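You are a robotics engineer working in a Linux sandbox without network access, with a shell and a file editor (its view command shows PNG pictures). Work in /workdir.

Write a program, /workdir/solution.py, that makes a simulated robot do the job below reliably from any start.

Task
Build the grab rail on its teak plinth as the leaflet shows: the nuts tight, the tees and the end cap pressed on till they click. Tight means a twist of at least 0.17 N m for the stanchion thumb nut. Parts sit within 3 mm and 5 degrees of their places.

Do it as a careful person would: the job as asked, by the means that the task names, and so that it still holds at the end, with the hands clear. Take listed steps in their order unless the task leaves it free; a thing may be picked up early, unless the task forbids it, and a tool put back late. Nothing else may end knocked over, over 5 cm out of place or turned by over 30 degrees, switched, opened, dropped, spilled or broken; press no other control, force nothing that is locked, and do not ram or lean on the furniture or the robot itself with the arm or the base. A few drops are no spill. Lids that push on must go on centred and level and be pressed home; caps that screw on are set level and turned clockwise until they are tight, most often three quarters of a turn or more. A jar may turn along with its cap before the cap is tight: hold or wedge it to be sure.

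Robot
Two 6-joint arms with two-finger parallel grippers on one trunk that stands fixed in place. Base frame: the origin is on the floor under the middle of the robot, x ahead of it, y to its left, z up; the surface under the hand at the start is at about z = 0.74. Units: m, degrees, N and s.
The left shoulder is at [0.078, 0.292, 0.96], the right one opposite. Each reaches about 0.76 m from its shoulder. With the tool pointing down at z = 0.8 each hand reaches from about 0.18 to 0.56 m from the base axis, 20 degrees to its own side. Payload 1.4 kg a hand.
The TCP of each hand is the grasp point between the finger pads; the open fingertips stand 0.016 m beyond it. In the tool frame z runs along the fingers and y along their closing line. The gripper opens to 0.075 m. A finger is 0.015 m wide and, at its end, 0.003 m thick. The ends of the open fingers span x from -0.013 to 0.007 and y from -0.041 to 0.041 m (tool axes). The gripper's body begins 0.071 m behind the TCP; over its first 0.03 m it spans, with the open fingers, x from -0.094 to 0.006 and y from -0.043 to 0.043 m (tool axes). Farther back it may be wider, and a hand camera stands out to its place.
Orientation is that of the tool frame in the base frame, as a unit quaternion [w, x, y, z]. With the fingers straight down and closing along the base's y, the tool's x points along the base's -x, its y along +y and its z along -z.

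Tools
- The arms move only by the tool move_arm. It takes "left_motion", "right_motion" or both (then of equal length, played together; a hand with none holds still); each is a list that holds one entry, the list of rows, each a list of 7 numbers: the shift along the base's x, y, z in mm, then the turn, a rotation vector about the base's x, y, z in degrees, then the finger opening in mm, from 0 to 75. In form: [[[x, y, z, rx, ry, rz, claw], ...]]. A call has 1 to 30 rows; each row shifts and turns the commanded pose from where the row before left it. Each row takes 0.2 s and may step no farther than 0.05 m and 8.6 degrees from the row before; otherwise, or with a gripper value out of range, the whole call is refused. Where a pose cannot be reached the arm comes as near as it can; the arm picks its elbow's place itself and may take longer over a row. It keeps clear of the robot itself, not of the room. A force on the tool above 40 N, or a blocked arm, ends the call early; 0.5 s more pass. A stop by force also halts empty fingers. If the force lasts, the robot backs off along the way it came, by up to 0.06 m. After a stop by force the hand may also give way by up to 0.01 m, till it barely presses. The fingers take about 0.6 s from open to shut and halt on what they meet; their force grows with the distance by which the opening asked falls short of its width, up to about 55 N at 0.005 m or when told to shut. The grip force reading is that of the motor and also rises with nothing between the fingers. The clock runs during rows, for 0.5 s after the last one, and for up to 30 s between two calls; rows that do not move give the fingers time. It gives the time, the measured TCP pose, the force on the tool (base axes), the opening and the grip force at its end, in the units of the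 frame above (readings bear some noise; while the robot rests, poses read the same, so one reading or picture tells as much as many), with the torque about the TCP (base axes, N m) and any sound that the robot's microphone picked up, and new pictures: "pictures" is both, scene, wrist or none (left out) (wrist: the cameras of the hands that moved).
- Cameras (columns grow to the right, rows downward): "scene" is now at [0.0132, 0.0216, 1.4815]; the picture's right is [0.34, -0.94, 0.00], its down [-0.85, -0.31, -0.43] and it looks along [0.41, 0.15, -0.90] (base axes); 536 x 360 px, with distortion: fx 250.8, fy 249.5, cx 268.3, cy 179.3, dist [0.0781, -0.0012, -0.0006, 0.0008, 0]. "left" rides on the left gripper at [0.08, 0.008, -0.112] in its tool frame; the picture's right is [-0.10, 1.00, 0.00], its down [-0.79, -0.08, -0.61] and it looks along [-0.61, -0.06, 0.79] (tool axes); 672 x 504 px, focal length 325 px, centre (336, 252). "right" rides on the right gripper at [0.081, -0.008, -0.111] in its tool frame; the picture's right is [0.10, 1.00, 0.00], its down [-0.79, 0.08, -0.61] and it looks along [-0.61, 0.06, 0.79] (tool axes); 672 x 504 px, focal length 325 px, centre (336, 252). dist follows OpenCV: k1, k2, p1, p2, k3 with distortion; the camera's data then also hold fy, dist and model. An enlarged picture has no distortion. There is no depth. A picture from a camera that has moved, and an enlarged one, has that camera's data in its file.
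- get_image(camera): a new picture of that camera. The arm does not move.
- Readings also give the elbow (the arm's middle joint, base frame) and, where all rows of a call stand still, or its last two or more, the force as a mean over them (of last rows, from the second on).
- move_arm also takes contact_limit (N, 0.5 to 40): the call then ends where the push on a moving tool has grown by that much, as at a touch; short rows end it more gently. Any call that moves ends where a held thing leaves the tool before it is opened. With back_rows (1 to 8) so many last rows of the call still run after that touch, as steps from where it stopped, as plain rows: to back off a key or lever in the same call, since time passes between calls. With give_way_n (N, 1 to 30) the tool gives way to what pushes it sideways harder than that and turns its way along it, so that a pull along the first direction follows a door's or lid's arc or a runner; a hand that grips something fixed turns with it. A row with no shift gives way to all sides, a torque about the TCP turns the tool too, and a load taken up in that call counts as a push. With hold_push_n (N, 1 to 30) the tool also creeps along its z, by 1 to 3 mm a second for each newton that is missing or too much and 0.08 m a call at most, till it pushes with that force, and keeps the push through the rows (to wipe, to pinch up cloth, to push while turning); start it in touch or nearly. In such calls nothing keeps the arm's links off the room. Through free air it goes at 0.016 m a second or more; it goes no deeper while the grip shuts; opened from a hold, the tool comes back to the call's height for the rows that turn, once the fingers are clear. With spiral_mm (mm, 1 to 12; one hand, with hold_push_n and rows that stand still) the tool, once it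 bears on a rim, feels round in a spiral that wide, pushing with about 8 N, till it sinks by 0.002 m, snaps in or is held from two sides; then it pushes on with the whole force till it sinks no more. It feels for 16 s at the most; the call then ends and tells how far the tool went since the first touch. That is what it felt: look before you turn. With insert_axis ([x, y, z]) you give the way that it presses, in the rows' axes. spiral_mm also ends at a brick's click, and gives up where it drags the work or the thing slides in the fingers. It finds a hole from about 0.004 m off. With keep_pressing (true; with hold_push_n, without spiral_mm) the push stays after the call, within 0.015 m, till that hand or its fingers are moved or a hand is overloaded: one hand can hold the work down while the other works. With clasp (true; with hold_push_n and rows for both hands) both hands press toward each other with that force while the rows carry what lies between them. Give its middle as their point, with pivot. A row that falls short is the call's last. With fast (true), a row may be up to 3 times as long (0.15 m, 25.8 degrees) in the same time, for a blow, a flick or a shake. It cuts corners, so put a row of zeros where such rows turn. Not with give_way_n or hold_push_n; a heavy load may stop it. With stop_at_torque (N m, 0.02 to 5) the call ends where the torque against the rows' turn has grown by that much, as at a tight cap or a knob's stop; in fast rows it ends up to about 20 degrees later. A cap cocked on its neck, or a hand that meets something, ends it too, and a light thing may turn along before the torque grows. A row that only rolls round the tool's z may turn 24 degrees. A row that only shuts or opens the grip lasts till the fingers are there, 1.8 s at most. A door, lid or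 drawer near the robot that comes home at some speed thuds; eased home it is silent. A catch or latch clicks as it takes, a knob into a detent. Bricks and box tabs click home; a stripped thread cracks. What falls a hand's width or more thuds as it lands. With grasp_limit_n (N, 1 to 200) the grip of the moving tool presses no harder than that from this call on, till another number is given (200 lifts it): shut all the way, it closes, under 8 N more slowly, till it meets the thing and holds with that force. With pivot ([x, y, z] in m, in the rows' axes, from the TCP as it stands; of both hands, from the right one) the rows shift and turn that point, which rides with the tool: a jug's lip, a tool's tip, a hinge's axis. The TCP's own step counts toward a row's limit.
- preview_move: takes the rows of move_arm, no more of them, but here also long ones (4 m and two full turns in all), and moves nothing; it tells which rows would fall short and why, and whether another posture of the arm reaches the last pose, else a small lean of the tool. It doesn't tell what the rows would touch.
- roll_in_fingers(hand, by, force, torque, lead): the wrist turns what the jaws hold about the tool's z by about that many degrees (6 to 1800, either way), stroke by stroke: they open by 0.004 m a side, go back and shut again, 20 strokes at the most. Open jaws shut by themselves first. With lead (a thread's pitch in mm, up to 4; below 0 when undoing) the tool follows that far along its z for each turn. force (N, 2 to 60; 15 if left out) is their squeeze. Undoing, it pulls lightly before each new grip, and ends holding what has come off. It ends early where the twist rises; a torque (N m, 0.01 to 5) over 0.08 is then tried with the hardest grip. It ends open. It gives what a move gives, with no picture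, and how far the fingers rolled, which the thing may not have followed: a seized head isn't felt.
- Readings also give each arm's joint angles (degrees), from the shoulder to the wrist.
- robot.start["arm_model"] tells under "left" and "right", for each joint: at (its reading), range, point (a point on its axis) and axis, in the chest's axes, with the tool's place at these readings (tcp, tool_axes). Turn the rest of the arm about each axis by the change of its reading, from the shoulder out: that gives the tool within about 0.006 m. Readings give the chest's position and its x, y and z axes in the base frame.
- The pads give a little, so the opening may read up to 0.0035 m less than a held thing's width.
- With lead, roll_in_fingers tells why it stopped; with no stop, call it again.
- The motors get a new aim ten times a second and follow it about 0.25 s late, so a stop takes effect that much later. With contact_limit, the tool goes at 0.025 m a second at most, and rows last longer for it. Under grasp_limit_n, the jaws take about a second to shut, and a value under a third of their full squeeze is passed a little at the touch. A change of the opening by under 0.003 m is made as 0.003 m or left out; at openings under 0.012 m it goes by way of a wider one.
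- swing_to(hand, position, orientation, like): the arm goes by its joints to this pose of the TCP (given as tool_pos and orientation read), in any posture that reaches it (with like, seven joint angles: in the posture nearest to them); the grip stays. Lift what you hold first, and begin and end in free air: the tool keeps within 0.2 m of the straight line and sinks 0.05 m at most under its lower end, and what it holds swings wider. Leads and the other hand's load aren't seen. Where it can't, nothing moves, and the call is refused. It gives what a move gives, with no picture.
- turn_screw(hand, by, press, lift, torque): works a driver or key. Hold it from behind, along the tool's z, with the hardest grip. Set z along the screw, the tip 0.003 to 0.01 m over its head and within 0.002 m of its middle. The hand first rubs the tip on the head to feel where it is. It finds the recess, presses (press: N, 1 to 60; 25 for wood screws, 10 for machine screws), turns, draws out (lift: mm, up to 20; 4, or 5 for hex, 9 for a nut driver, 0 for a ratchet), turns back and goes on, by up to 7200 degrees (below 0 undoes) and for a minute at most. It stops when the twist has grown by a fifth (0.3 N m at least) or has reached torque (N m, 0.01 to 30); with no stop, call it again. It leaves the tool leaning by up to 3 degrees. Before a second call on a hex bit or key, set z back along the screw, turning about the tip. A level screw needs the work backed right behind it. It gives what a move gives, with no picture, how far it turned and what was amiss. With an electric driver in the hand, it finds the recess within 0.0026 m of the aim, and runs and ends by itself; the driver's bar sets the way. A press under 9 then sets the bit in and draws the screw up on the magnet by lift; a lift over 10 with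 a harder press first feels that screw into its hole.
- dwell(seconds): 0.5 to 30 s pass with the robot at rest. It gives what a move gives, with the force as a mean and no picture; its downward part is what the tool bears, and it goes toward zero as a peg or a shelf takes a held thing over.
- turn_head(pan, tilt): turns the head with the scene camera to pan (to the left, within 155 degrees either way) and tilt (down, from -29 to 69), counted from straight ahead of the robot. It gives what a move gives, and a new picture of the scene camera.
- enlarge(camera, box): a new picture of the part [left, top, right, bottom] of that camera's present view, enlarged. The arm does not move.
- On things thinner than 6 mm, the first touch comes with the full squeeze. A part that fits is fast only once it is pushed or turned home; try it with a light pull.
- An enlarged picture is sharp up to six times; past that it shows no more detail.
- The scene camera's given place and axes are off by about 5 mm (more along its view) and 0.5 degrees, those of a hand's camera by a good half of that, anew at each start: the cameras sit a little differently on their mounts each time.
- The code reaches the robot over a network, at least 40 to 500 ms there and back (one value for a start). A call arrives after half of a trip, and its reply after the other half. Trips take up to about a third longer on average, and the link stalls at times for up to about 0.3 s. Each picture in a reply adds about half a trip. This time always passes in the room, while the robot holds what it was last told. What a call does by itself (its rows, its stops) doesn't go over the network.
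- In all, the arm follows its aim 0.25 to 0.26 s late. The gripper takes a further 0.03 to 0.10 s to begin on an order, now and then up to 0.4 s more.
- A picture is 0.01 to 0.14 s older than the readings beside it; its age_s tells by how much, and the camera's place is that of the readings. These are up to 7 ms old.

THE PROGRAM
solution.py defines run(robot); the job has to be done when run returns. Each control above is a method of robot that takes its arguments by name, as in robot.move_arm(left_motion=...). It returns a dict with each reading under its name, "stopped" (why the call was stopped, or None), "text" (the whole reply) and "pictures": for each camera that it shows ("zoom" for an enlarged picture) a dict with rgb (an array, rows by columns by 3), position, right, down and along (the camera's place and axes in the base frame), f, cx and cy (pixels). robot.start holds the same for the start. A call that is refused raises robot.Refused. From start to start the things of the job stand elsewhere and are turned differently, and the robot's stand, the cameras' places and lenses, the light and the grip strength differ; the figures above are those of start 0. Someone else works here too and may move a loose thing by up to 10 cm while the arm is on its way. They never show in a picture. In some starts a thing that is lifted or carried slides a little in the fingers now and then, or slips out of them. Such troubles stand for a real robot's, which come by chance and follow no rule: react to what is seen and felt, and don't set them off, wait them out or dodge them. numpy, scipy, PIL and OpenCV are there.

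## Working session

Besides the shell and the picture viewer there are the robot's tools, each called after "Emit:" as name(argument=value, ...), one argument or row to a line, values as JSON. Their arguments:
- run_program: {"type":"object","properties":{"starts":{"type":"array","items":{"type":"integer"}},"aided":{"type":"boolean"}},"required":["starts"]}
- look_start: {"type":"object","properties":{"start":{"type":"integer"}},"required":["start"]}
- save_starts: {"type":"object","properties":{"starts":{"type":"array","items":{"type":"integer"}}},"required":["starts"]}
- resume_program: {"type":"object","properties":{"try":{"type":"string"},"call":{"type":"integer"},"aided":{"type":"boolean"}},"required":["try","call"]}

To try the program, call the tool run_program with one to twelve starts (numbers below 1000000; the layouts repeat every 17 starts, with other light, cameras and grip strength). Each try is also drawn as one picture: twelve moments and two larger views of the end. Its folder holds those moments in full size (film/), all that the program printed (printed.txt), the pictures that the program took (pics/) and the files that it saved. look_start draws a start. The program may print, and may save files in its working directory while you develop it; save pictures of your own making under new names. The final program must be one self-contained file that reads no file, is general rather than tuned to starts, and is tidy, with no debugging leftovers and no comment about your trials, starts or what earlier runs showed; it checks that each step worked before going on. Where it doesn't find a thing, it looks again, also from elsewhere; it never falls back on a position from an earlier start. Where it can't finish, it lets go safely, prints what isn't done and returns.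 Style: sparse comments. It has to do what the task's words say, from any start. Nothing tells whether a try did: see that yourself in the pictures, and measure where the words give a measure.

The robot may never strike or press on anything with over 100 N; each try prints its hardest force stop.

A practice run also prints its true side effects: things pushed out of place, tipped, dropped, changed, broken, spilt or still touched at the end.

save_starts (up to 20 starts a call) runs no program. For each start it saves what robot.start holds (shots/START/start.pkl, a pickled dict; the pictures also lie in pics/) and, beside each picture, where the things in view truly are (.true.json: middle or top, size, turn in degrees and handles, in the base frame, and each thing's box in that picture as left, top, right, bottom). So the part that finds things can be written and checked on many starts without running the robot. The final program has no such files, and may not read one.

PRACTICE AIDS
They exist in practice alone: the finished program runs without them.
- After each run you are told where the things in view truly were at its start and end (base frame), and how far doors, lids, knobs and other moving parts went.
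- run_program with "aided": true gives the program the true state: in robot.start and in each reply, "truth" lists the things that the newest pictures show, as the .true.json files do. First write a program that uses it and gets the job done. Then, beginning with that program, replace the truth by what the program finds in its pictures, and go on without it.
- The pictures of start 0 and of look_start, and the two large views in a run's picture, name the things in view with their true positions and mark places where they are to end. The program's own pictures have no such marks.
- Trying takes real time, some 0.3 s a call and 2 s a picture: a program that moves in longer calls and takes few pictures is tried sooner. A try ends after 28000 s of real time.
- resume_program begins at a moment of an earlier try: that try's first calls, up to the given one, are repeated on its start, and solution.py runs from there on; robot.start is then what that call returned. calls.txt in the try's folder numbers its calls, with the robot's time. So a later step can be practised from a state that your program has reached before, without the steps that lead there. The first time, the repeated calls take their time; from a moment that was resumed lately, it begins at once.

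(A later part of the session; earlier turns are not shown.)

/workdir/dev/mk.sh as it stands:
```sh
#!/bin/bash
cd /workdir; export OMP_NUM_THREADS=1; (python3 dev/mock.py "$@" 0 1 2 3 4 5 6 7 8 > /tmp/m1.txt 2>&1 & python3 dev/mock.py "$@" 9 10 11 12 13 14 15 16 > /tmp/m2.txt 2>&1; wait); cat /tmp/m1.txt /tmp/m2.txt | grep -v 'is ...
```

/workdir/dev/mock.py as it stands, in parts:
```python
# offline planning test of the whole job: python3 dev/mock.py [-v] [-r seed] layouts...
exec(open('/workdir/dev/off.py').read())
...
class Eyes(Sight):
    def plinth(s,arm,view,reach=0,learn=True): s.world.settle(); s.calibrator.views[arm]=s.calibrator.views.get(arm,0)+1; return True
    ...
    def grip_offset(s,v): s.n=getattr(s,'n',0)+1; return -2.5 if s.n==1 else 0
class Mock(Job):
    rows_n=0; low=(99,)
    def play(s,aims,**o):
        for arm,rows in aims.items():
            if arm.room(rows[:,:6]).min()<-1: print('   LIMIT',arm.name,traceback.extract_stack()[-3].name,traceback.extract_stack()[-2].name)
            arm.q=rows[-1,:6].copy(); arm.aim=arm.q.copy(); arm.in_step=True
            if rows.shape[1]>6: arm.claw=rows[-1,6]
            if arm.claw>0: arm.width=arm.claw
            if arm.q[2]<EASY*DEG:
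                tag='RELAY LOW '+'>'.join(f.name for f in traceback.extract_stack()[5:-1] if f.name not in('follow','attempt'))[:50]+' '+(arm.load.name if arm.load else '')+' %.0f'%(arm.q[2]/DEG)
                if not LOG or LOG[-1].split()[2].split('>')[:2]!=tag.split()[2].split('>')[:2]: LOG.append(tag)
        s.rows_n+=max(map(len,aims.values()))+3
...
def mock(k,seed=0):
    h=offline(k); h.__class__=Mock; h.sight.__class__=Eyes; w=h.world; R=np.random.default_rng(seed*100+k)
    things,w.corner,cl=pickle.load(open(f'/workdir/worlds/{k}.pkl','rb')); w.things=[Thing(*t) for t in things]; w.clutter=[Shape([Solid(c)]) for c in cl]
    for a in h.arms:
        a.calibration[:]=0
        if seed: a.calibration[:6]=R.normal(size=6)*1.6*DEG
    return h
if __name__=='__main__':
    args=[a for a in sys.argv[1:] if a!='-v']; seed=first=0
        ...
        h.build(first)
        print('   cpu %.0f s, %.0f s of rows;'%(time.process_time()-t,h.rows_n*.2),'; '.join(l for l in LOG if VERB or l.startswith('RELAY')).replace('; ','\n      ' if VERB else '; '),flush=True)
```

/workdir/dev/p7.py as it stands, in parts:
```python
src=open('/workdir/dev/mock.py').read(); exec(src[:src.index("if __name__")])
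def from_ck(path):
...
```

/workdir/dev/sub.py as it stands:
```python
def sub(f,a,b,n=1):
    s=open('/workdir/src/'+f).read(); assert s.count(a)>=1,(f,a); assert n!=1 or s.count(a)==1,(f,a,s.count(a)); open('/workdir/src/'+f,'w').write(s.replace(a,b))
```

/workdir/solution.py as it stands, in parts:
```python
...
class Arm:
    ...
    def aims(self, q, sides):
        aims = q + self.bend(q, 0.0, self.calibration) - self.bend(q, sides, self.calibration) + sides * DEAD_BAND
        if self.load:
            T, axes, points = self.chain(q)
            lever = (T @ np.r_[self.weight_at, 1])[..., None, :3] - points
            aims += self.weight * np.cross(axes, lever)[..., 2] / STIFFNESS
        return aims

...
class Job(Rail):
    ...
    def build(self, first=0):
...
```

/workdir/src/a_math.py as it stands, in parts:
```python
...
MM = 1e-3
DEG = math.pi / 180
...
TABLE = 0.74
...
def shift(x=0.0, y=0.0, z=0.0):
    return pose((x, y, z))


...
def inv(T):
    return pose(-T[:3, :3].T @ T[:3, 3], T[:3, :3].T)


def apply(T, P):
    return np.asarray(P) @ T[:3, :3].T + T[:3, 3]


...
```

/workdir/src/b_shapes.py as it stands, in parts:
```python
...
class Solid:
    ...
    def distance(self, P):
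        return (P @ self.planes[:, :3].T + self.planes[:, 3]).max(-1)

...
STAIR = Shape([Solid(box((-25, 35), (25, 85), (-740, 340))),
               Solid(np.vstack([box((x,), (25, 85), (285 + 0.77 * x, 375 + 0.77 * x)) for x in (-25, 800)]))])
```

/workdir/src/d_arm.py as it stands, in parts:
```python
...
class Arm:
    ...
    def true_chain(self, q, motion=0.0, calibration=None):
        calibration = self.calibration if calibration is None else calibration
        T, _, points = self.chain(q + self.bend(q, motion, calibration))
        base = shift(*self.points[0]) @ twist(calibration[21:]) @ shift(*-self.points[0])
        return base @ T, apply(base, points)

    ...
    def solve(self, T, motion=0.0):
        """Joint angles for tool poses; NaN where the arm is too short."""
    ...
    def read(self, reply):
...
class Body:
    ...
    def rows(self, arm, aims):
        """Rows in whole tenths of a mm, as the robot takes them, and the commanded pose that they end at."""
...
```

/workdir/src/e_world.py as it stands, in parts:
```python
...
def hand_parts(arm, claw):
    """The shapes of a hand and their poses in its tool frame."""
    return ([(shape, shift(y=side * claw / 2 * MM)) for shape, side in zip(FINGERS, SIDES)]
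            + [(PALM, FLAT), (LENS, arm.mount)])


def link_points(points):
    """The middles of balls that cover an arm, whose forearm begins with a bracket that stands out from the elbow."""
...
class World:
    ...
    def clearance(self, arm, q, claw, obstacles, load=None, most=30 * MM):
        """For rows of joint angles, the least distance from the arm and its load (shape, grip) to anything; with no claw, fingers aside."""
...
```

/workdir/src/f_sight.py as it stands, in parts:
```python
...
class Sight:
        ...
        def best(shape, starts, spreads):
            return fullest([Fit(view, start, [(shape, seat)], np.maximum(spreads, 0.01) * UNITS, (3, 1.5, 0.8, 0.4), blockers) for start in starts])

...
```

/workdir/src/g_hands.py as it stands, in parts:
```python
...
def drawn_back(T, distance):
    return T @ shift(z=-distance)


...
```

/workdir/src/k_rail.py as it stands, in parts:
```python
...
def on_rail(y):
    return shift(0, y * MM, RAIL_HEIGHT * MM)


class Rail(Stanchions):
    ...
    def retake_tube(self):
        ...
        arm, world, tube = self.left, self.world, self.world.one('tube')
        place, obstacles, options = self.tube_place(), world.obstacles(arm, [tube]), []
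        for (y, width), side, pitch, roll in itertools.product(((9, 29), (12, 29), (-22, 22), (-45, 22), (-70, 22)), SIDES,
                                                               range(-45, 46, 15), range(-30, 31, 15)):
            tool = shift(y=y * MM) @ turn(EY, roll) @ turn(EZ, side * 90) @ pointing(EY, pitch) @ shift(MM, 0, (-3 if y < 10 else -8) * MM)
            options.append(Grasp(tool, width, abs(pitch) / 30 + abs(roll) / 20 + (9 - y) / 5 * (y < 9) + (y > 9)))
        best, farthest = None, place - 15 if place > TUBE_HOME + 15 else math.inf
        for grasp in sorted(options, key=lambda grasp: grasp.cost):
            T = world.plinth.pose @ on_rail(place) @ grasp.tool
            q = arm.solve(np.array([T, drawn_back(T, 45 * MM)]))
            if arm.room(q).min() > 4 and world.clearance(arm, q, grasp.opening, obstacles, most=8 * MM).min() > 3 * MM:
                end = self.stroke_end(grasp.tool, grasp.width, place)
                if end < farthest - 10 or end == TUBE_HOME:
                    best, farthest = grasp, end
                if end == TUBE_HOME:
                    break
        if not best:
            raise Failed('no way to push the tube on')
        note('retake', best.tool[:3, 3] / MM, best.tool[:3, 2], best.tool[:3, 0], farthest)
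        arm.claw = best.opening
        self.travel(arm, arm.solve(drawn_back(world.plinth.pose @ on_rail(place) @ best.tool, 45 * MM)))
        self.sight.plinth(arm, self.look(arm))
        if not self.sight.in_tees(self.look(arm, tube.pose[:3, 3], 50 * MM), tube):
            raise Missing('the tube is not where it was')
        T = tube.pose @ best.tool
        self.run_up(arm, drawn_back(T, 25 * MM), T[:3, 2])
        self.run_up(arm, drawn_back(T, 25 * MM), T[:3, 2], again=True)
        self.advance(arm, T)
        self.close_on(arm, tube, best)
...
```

```bash
cd /workdir && time W=420 dev/mk.sh
```

```text
 0 [345 135]    cpu 21 s, 993 s of rows; tee [367 135 800]; tee [ 397 -128 755]; tee [ 347 -120 777]; tube y -111 x 1.0 q6 -94 room 24; let go at 272; let go at 129; let go at 120 
 1 [354 27]    cpu 23 s, 953 s of rows; nut [570 232 740]; tee [543 247 755]; tee [596 259 777]; tee [ 394 -191 777]; tube y -109 x 1.0 q6 -78 room 40; let go at 304; let go at 168; let go at 120 
 2 [250 110]    cpu 25 s, 1243 s of rows; tee [361 358 755]; tee [268 355 777]; tee [ 472 -145 777]; tube y -110 x 1.0 q6 -89 room 29; let go at 304; let go at 120 
 3 [330 88]    cpu 16 s, 967 s of rows; tee [522 279 777]; tee [ 547 -207 755]; tee [ 547 -197 777]; tube y -110 x 1.0 q6 -93 room 25; let go at 256; let go at 120 
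 4 [240 115]    cpu 28 s, 1250 s of rows; tee [411 385 755]; tee [294 365 777]; tee [ 372 -112 777]; tube y -111 x 1.0 q6 -90 room 23; let go at 265; let go at 120 
 5 [419 148]    cpu 31 s, 962 s of rows; nut [595 364 740]; nut [570 -61 740]; tee [418 399 755]; tee [441 149 800]; tee [ 465 -103 755]; tee [ 372 -112 777]; grip [ 370 -111 756]; tube y -110 x 1.0 q6 -98 room 20; let go at 288; let go at 138; let go at 120 
 6 [289 63]    cpu 39 s, 1267 s of rows; tee [335 303 755]; tee [345 353 775]; tee [ 450 -106 755]; tee [446 -95 777]; tube y -111 x 1.0 q6 -78 room 40; let go at 304; let go at 128; let go at 120 
 7 [429 29]    cpu 15 s, 879 s of rows; nut [ 520 -187 740]; tee [522 289 777]; tee [ 547 -212 777]; tube y -108 x 1.0 q6 -94 room 24; let go at 256; let go at 120 
 8 [318 82]    cpu 23 s, 973 s of rows; tee [447 334 777]; tee [ 268 -164 777]; tube y -111 x 1.0 q6 -84 room 31; let go at 298; let go at 138; let go at 120 
 9 [257 72]    cpu 25 s, 1238 s of rows; tee [368 315 755]; tee [268 331 777]; tee [ 372 -171 777]; tube y -111 x 1.0 q6 -80 room 38; let go at 298; let go at 138; let go at 120 
 10 [391 131]    cpu 22 s, 909 s of rows; tee [596 324 777]; tee [ 521 -151 777]; grip [ 470 -124 756]; tube y -111 x 1.0 q6 -93 room 25; let go at 320; let go at 191; let go at 120 
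 11 [217 117]    cpu 18 s, 1273 s of rows; tee [422 383 777]; tube y -110 x 1.0 q6 -90 room 24; let go at 265; let go at 120 
 12 [382 49]    cpu 23 s, 903 s of rows; nut [445 264 740]; nut [ 570 -111 740]; tee [445 314 775]; tee [ 545 -236 775]; tube y -110 x 1.0 q6 -79 room 39; let go at 265; let go at 138; let go at 120 
 13 [237 88]    cpu 26 s, 1274 s of rows; tee [268 322 777]; tee [ 370 -152 775]; tube y -111 x 1.0 q6 -84 room 32; let go at 265; let go at 138; let go at 120 
 14 [355 139]    cpu 17 s, 1014 s of rows; tee [455 362 755]; tee [377 140 800]; tee [ 411 -117 755]; tee [ 422 -115 777]; tube y -111 x 1.0 q6 -93 room 25; let go at 265; let go at 120 
 15 [409 135]    cpu 34 s, 962 s of rows; nut [495 359 740]; tee [593 349 755]; tee [595 359 775]; tee [ 520 -141 775]; grip [ 470 -116 756]; tube y -111 x 1.0 q6 -89 room 29; let go at 320; let go at 191; let go at 120 
 16 [322 -28]    cpu 55 s, 987 s of rows; tee [420 230 775]; tee [ 447 -297 777]; tube y -109 x 1.0 q6 -62 room 43; let go at 312; let go at 202; let go at 130; let go at 120
real	3m44.470s
user	7m18.865s
sys	0m2.605s
```

```bash
cd /workdir && python3 - <<'EOF'
s=open('dev/mock.py').read()
s=s.replace("            arm.q=rows[-1,:6].copy();","""            if s.world.things and s.rows_n>150:
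                c=s.world.clearance(arm,rows[:,:6],None,[(STAIR,shift(*s.world.corner,TABLE),0)],most=.05).min()/MM
                s.stair=min(getattr(s,'stair',(99,)),(round(c),traceback.extract_stack()[-3].name+'>'+traceback.extract_stack()[-2].name))
                s.lean=max(getattr(s,'lean',0),round(np.abs(rows[:,4]/DEG-90).max()))
            arm.q=rows[-1,:6].copy();""")
s=s.replace("print('   cpu %.0f s","print('   stair',h.stair,'lean',h.lean,'cpu %.0f s")
open('dev/mock.py','w').write(s)
EOF
time W=150 dev/mk.sh -r 3
```

```text
 0 [345 135]    stair (4, 'put_down>advance') lean 65 cpu 21 s, 983 s of rows; tee [367 135 800]; tee [ 397 -128 755]; tee [ 347 -120 777]; tube y -11
 1 [354 27]    stair (10, 'retake_tube>run_up') lean 59 cpu 22 s, 946 s of rows; nut [570 232 740]; tee [543 247 755]; tee [596 259 777]; tee [ 394 -1
 2 [250 110]    stair (-1, 'rise>glide') lean 57 cpu 21 s, 1262 s of rows; tee [361 358 755]; tee [268 355 777]; tee [ 472 -145 777]; tube y -110 x 1.
 3 [330 88]    stair (3, 'screw>run_up') lean 58 cpu 15 s, 1010 s of rows; tee [522 279 777]; tee [ 547 -207 755]; tee [ 547 -197 777]; tube y -110 x 
 4 [240 115]    stair (5, 'screw>advance') lean 56 cpu 26 s, 1242 s of rows; tee [411 385 755]; tee [294 365 777]; tee [ 372 -112 777]; tube y -111 x 
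 5 [419 148]    stair (5, 'put_down>advance') lean 56 cpu 31 s, 959 s of rows; nut [595 364 740]; nut [570 -61 740]; tee [418 399 755]; tee [441 149 8
 6 [289 63]    stair (0, 'put_down>advance') lean 61 cpu 31 s, 1286 s of rows; tee [335 303 755]; tee [345 353 775]; tee [ 450 -106 755]; tee [446 -95
 7 [429 29]    stair (1, 'put_down>advance') lean 49 cpu 15 s, 892 s of rows; nut [520 238 740]; nut [ 520 -187 740]; tee [522 288 777]; tee [ 547 -21
 8 [318 82]    stair (3, 'screw>advance') lean 59 cpu 20 s, 985 s of rows; tee [447 334 777]; tee [ 268 -164 777]; tube y -111 x 1.0 q6 -85 room 31; l
 9 [257 72]    stair (1, 'pick>advance') lean 58 cpu 25 s, 1284 s of rows; tee [368 315 755]; tee [268 331 777]; tee [ 372 -171 777]; tube y -111 x 1.
 10 [391 131]    stair (6, 'put_down>advance') lean 48 cpu 20 s, 903 s of rows; tee [596 324 777]; tee [ 521 -151 777]; grip [ 470 -124 756]; tube y -
 11 [217 117]    stair (8, 'put_down>advance') lean 55 cpu 17 s, 1269 s of rows; tee [422 383 777]; tube y -110 x 1.0 q6 -89 room 25; let go at 265; l
 12 [382 49]    stair (0, 'put_down>advance') lean 59 cpu 21 s, 902 s of rows; nut [445 264 740]; nut [ 570 -111 740]; tee [445 314 775]; tee [ 545 -2
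 13 [237 88]    stair (0, 'put_down>advance') lean 61 cpu 23 s, 1314 s of rows; tee [268 322 777]; tee [ 370 -152 775]; tube y -111 x 1.0 q6 -83 room 
 14 [355 139]    stair (5, 'put_down>advance') lean 64 cpu 15 s, 1014 s of rows; tee [455 362 755]; tee [377 140 800]; tee [ 411 -117 755]; tee [ 422 
 15 [409 135]    stair (0, 'put_down>advance') lean 53 cpu 29 s, 968 s of rows; nut [495 359 740]; tee [593 349 755]; tee [595 359 775]; tee [ 520 -14
 16 [322 -28]    stair (5, 'travel>follow') lean 57 cpu 47 s, 1002 s of rows; tee [420 230 775]; tee [ 447 -297 777]; tube y -108 x 1.0 q6 -68 room 42
real	3m23.943s
user	6m36.812s
sys	0m2.381s
```

```bash
cd /workdir && cmp solution.py bak/solution_075.py && echo "solution.py = validated build"; diff -rq src bak/src_15; grep -n "stair" dev/mock.py | cut -c1-200
```

```text
solution.py = validated build
Files src/e_world.py and bak/src_15/e_world.py differ
Files src/f_sight.py and bak/src_15/f_sight.py differ
Files src/g_hands.py and bak/src_15/g_hands.py differ
Files src/h_work.py and bak/src_15/h_work.py differ
Files src/k_rail.py and bak/src_15/k_rail.py differ
30:                s.stair=min(getattr(s,'stair',(99,)),(round(c),traceback.extract_stack()[-3].name+'>'+traceback.extract_stack()[-2].name))
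88:        print('   stair',h.stair,'lean',h.lean,'cpu %.0f s, %.0f s of rows;'%(time.process_time()-t,h.rows_n*.2),'; '.join(l for l in LOG if VERB or l.startswith('RELAY')).replace('; ','\n      ' i
```

```bash
cd /workdir && python3 - <<'EOF'
s=open('dev/mock.py').read()
s=s.replace("c=s.world.clearance(arm,rows[:,:6],None,[(STAIR,shift(*s.world.corner,TABLE),0)],most=.05).min()/MM","c=stair_gap(s.world,arm,rows[:,:6])")
s=s.replace("class Mock(Job):","""def stair_gap(w,arm,q):
    if arm.name!='left': return 99
    tool,points=arm.true_chain(q); S=inv(shift(*w.corner,TABLE))
    skin=np.vstack([apply(T,sh.skin[::4]) for sh,T in hand_parts(arm,40)])
    P=(skin@tool[:,:3,:3].transpose(0,2,1)+tool[:,None,:3,3]).reshape(-1,3); L=link_points(points).reshape(-1,3)
    return min(min(so.distance(apply(S,P)).min(),so.distance(apply(S,L)).min()-.048) for so in STAIR.solids)/MM
class Mock(Job):""")
open('dev/mock.py','w').write(s)
EOF
time W=110 dev/mk.sh -r 3
```

```text
 0 [345 135]    stair (7, 'retake_tube>run_up') lean 65 cpu 19 s, 983 s of rows; tee [367 135 800]; tee [ 397 
 1 [354 27]    stair (10, 'retake_tube>run_up') lean 59 cpu 22 s, 946 s of rows; nut [570 232 740]; tee [543 2
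 2 [250 110]    stair (7, 'retake_tube>run_up') lean 57 cpu 20 s, 1262 s of rows; tee [361 358 755]; tee [268 
 3 [330 88]    stair (17, 'retake_tube>run_up') lean 58 cpu 14 s, 1010 s of rows; tee [522 279 777]; tee [ 547
 4 [240 115]    stair (39, 'retake_tube>run_up') lean 56 cpu 24 s, 1242 s of rows; tee [411 385 755]; tee [294
 5 [419 148]    stair (11, 'retake_tube>run_up') lean 56 cpu 31 s, 959 s of rows; nut [595 364 740]; nut [570 
 6 [289 63]    stair (27, 'travel>follow') lean 61 cpu 32 s, 1286 s of rows; tee [335 303 755]; tee [345 353 7
 7 [429 29]    stair (31, 'travel>follow') lean 49 cpu 15 s, 892 s of rows; nut [520 238 740]; nut [ 520 -187 
 8 [318 82]    stair (12, 'retake_tube>run_up') lean 59 cpu 20 s, 985 s of rows; tee [447 334 777]; tee [ 268 
 9 [257 72]    stair (17, 'retake_tube>run_up') lean 58 cpu 23 s, 1284 s of rows; tee [368 315 755]; tee [268 
 10 [391 131]    stair (28, 'rise>glide') lean 48 cpu 20 s, 903 s of rows; tee [596 324 777]; tee [ 521 -151 7
 11 [217 117]    stair (29, 'rise>glide') lean 55 cpu 16 s, 1269 s of rows; tee [422 383 777]; tube y -110 x 1
 12 [382 49]    stair (26, 'travel>follow') lean 59 cpu 20 s, 902 s of rows; nut [445 264 740]; nut [ 570 -111
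 13 [237 88]    stair (28, 'rise>glide') lean 61 cpu 21 s, 1314 s of rows; tee [268 322 777]; tee [ 370 -152 7
 14 [355 139]    stair (12, 'retake_tube>run_up') lean 64 cpu 14 s, 1014 s of rows; tee [455 362 755]; tee [37
 15 [409 135]    stair (23, 'travel>follow') lean 53 cpu 29 s, 968 s of rows; nut [495 359 740]; tee [593 349 
 16 [322 -28]    stair (6, 'travel>follow') lean 57 cpu 49 s, 1002 s of rows; tee [420 230 775]; tee [ 447 -29
real	3m19.149s
user	6m28.053s
sys	0m2.342s
```

```bash
cd /workdir && python3 - <<'EOF'
exec(open('/workdir/dev/sub.py').read())
sub('k_rail.py','''            T = world.plinth.pose @ on_rail(place) @ grasp.tool
            q = arm.solve(np.array([T, drawn_back(T, 45 * MM)]))
''','''            T = tube.pose @ grasp.tool
            q = arm.solve(np.array([world.plinth.pose @ on_rail(place) @ grasp.tool, T, drawn_back(T, 45 * MM)]))
''')
sub('k_rail.py','drawn_back(world.plinth.pose @ on_rail(place) @ best.tool, 45 * MM)','drawn_back(tube.pose @ best.tool, 45 * MM)')
s=open('dev/mock.py').read()
s=s.replace("traceback.extract_stack()[-3].name+'>'+traceback.extract_stack()[-2].name))\n                s.lean","'>'.join(f.name for f in traceback.extract_stack()[-6:-1])))\n                s.lean")
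open('dev/mock.py','w').write(s)
EOF
W=700 dev/mk.sh -r 3 | sed -E 's/s of rows.*tube y/ tube y/' | cut -c1-260
```

```text
 0 [345 135]    stair (29, 'bring>fetch>approach>travel>follow') lean 65 cpu 20 s, 985  tube y -111 x 1.0 q6 -93 room 25; let go at 272; let go at 144; let go at 120 
 1 [354 27]    stair (18, 'attempt>thread_tube>retake_tube>travel>follow') lean 59 cpu 23 s, 947  tube y -109 x 1.0 q6 -75 room 42; let go at 304; let go at 194; let go at 120 
 2 [250 110]    stair (18, 'attempt>attempt>thread_tube>retake_tube>run_up') lean 57 cpu 22 s, 1262  tube y -110 x 1.0 q6 -92 room 22; let go at 288; let go at 120 
 3 [330 88]    stair (17, 'attempt>attempt>thread_tube>retake_tube>run_up') lean 58 cpu 15 s, 1010  tube y -110 x 1.0 q6 -96 room 22; let go at 256; let go at 120 
 4 [240 115]    stair (39, 'attempt>attempt>thread_tube>retake_tube>run_up') lean 56 cpu 25 s, 1242  tube y -111 x 1.0 q6 -89 room 29; let go at 265; let go at 120 
 5 [419 148]    stair (17, 'bring>fetch>pick>pick>run_up') lean 56 cpu 33 s, 959  tube y -110 x 1.0 q6 -96 room 20; let go at 288; let go at 138; let go at 120 
 6 [289 63]    stair (24, 'attempt>thread_tube>retake_tube>travel>follow') lean 61 cpu 34 s, 1286  tube y -111 x 1.0 q6 -76 room 38; let go at 288; let go at 138; let go at 120 
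 7 [429 29]    stair (31, 'bring>fetch>approach>travel>follow') lean 49 cpu 16 s, 892  tube y -96 x 1.0 q6 -93 room 25; let go at 243; let go at 120 
 8 [318 82]    stair (18, 'attempt>thread_tube>retake_tube>travel>follow') lean 59 cpu 20 s, 985  tube y -111 x 1.0 q6 -85 room 31; let go at 298; let go at 138; let go at 120 
 9 [257 72]    stair (23, 'attempt>thread_tube>retake_tube>travel>follow') lean 58 cpu 25 s, 1284  tube y -111 x 1.0 q6 -80 room 38; let go at 298; let go at 138; let go at 120 
 10 [391 131]    stair (26, 'attempt>attempt>thread_tube>retake_tube>run_up') lean 48 cpu 20 s, 903  tube y -111 x 1.0 q6 -95 room 23; let go at 320; let go at 183; let go at 120 
 11 [217 117]    stair (29, 'put_down>put_down>withdraw>rise>glide') lean 55 cpu 17 s, 1268  tube y -110 x 1.0 q6 -89 room 25; let go at 265; let go at 120 
 12 [382 49]    stair (26, 'bring>fetch>approach>travel>follow') lean 59 cpu 21 s, 902  tube y -110 x 1.0 q6 -79 room 39; let go at 265; let go at 138; let go at 120 
 13 [237 88]    stair (28, 'put_down>put_down>withdraw>rise>glide') lean 61 cpu 22 s, 1314  tube y -111 x 1.0 q6 -83 room 33; let go at 265; let go at 120 
 14 [355 139]    stair (12, 'attempt>attempt>thread_tube>retake_tube>run_up') lean 64 cpu 16 s, 1014  tube y -111 x 1.0 q6 -94 room 24; let go at 265; let go at 120 
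 15 [409 135]    stair (22, 'attempt>thread_tube>retake_tube>travel>follow') lean 53 cpu 33 s, 969  tube y -111 x 1.0 q6 -90 room 26; let go at 320; let go at 191; let go at 120 
 16 [322 -28]    stair (6, 'attempt>finish>park>travel>follow') lean 57 cpu 51 s, 1012  tube y -108 x 1.0 q6 -68 room 42; let go at 298; let go at 154; let go at 120
```

```bash
cd /workdir && cmp solution.py bak/solution_075.py && echo "solution.py = validated build"; cat > dev/p9.py <<'EOF'
src=open('/workdir/dev/mock.py').read(); exec(src[:src.index("if __name__")])
old=Mock.play
def play(s,aims,**o):
    for arm,rows in aims.items():
        if s.rows_n>150 and arm.name=='left':
            g=[round(stair_gap(s.world,arm,r[None,:6])) for r in rows]
            if min(g)<20: print('>'.join(f.name for f in traceback.extract_stack()[-6:-1]),g,np.round(rows[0,:6]/DEG),np.round(rows[np.argmin(g),:6]/DEG),np.round(rows[-1,:6]/DEG))
    return old(s,aims,**o)
Mock.play=play
k=int(sys.argv[1]); h=mock(k,3); print(h.world.corner); h.build(0)
EOF
OMP_NUM_THREADS=1 python3 dev/p9.py 16 & OMP_NUM_THREADS=1 python3 dev/p9.py 14 > /tmp/14.txt; wait; cat /tmp/14.txt
```

```text
solution.py = validated build
[0.22 0.34]
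bring>fetch>approach>travel>follow [17, 24, 34, 44, 56, 65, 68, 70, 84, 72, 58, 44, 44, 50, 55, 55] [  3. -50. 134.  12.  90.   2.] [  3. -50. 134.  12.  90.   2.] [ 26.  30. 103.  49.  88.  22.]
fetch>approach>park>travel>follow [66, 57, 48, 49, 59, 70, 71, 69, 57, 55, 45, 44, 33, 23, 15, 6, 6] [ 38.  25. 108.  44.  88.  37.] [ -0. -55. 138.   8.  90.  -0.] [ -0. -55. 138.   8.  90.  -0.]
bring>fetch>approach>travel>follow [13, 19, 25, 31, 38, 46, 54, 51, 60, 57, 53, 58, 50, 50] [  2. -51. 136.  13.  90.   0.] [  2. -51. 136.  13.  90.   0.] [ 16.   7. 120.  50.  88.   1.]
fetch>approach>park>travel>follow [60, 51, 54, 63, 73, 79, 77, 64, 63, 51, 50, 38, 27, 17, 6, 6] [ 42.  18. 108.  46.  89.   4.] [ -0. -55. 138.   8.  90.  -0.] [ -0. -55. 138.   8.  90.  -0.]
fetch>pick>pick>rise>glide [20, 19] [  9.  58.  68.  42. 102.  42.] [  9.  57.  67.  44. 102.  42.] [  9.  57.  67.  44. 102.  42.]
fasten>set_nut>bring>travel>follow [19, 19, 22, 24, 26, 26, 26, 26, 26, 26, 26, 41, 47, 53, 58, 62, 66, 69, 71, 64, 64] [  9.  51.  74.  42. 102.  43.] [  9.  51.  74.  42. 102.  43.] [ 40.  22. 117.  24.  88.  -1.]
fasten>screw>park>travel>follow [67, 77, 87, 97, 99, 100, 89, 85, 89, 78, 68, 73, 67, 54, 45, 32, 21, 6, 6] [ 51.   3. 129.  30.  81. -30.] [ -0. -55. 138.   8.  90.   0.] [ -0. -55. 138.   8.  90.   0.]
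bring>fetch>approach>travel>follow [12, 18, 24, 31, 36, 41, 46, 52, 56, 59, 56, 57, 49, 49, 49, 42, 42, 41, 41] [  2. -50. 131.  16.  92.   2.] [  2. -50. 131.  16.  92.   2.] [ 16.  -3. 167. -30. 104.  13.]
bring>fetch>pick>pick>advance [34, 30, 28, 22, 20, 20, 20, 20, 20, 19, 19, 19, 19] [ 12.  14. 161. -41. 101.  11.] [ 10.  26. 154. -47. 100.  10.] [ 10.  29. 152. -48.  99.   9.]
fetch>pick>pick>rise>glide [17, 16] [ 10.  25. 152. -45.  99.   9.] [ 10.  22. 152. -41.  99.   9.] [ 10.  22. 152. -41.  99.   9.]
fetch>approach>park>travel>follow [58, 50, 51, 60, 70, 78, 80, 66, 65, 54, 55, 43, 33, 24, 16, 6, 6] [39. 18. 99. 59. 88. 37.] [ -0. -55. 138.   8.  90.  -0.] [ -0. -55. 138.   8.  90.  -0.]
bring>fetch>approach>travel>follow [13, 21, 31, 39, 44, 51, 59, 69, 65, 51, 40, 47, 55, 64, 72, 82, 91, 100, 100] [  2. -49. 133.  11.  89.  -3.] [  2. -49. 133.  11.  89.  -3.] [ 41.  56.  56.  63.  75. -60.]
attempt>thread_tube>retake_tube>travel>follow [62, 60, 57, 55, 52, 50, 48, 45, 43, 40, 38, 35, 34, 34, 33, 33, 32, 31, 30, 29, 28, 27, 26, 24, 23, 22, 15, 15] [ 30.   3. 122.  51.  75. -54.] [ 3. 30. 99. 84. 84. 90.] [ 3. 30. 99. 84. 84. 90.]
attempt>attempt>thread_tube>retake_tube>run_up [14, 13, 13, 14, 14, 15, 16, 17, 17] [  3.  30. 100.  82.  85.  90.] [  3.  30. 102.  81.  85.  89.] [  3.  29. 104.  79.  84.  90.]
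attempt>attempt>thread_tube>retake_tube>run_up [13, 13, 14, 14, 15, 16, 17, 17] [  3.  30. 102.  81.  85.  89.] [  3.  30. 102.  81.  85.  89.] [  3.  29. 104.  79.  84.  90.]
attempt>attempt>thread_tube>retake_tube>advance [17, 17, 18, 18, 18, 18, 19, 19] [  3.  29. 105.  78.  84.  90.] [  3.  29. 105.  78.  84.  90.] [  4.  29. 109.  73.  84.  90.]
attempt>finish>park>travel>follow [58, 64, 61, 57, 56, 59, 57, 55, 55, 54, 54, 55, 55, 57, 59, 60, 54, 48, 45, 26, 6, 6] [ 21.  -5. 134.  34.  46. -63.] [ -0. -55. 138.   8.  90.   0.] [ -0. -55. 138.   8.  90.   0.]
The grab rail is built.
[0.22 0.5 ]
attempt>thread_tube>retake_tube>travel>follow [137, 132, 128, 125, 123, 122, 123, 126, 129, 134, 137, 129, 119, 109, 99, 89, 80, 70, 60, 51, 41, 32, 29, 26, 22, 15, 15] [ 11.  21. 102.  67.  92. -73.] [-28.  17. 105.  58.  89.  61.] [-28.  17. 105.  58.  89.  61.]
attempt>attempt>thread_tube>retake_tube>run_up [14, 12, 12, 13, 13, 14, 15, 15, 15] [-29.  17. 106.  57.  89.  61.] [-29.  17. 106.  56.  88.  60.] [-28.  18. 108.  54.  89.  61.]
attempt>attempt>thread_tube>retake_tube>run_up [12, 12, 13, 13, 14, 15, 15, 15] [-29.  17. 106.  56.  88.  60.] [-29.  17. 106.  56.  88.  60.] [-28.  18. 108.  54.  89.  61.]
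attempt>attempt>thread_tube>retake_tube>advance [15, 16, 16, 16, 16, 16, 16, 16] [-28.  18. 108.  53.  89.  61.] [-28.  18. 108.  53.  89.  61.] [-28.  20. 111.  49.  89.  61.]
thread_tube>retake_tube>shove>shove>advance [18, 20] [-28.  20. 111.  49.  90.  61.] [-28.  20. 111.  49.  90.  61.] [-28.  19. 111.  49.  90.  62.]
The grab rail is built.
```

```bash
cd /workdir && cp -r src bak/src_16 && cp dev/full.py solution.py && cat solution.py
```

```text
import glob,traceback
for _f in sorted(glob.glob('/workdir/src/*.py'))+['/workdir/dev/harness.py']: exec(compile(open(_f).read(),_f,'exec'))
def run(robot):
    global SPY
    SPY=robot=Spy(robot); h=Job(robot)
    h.wake(); h.build()
    note('END',[(t['name'],t['centre'],t['yaw']) for t in robot.truth if t['name'] in NAMES])
```

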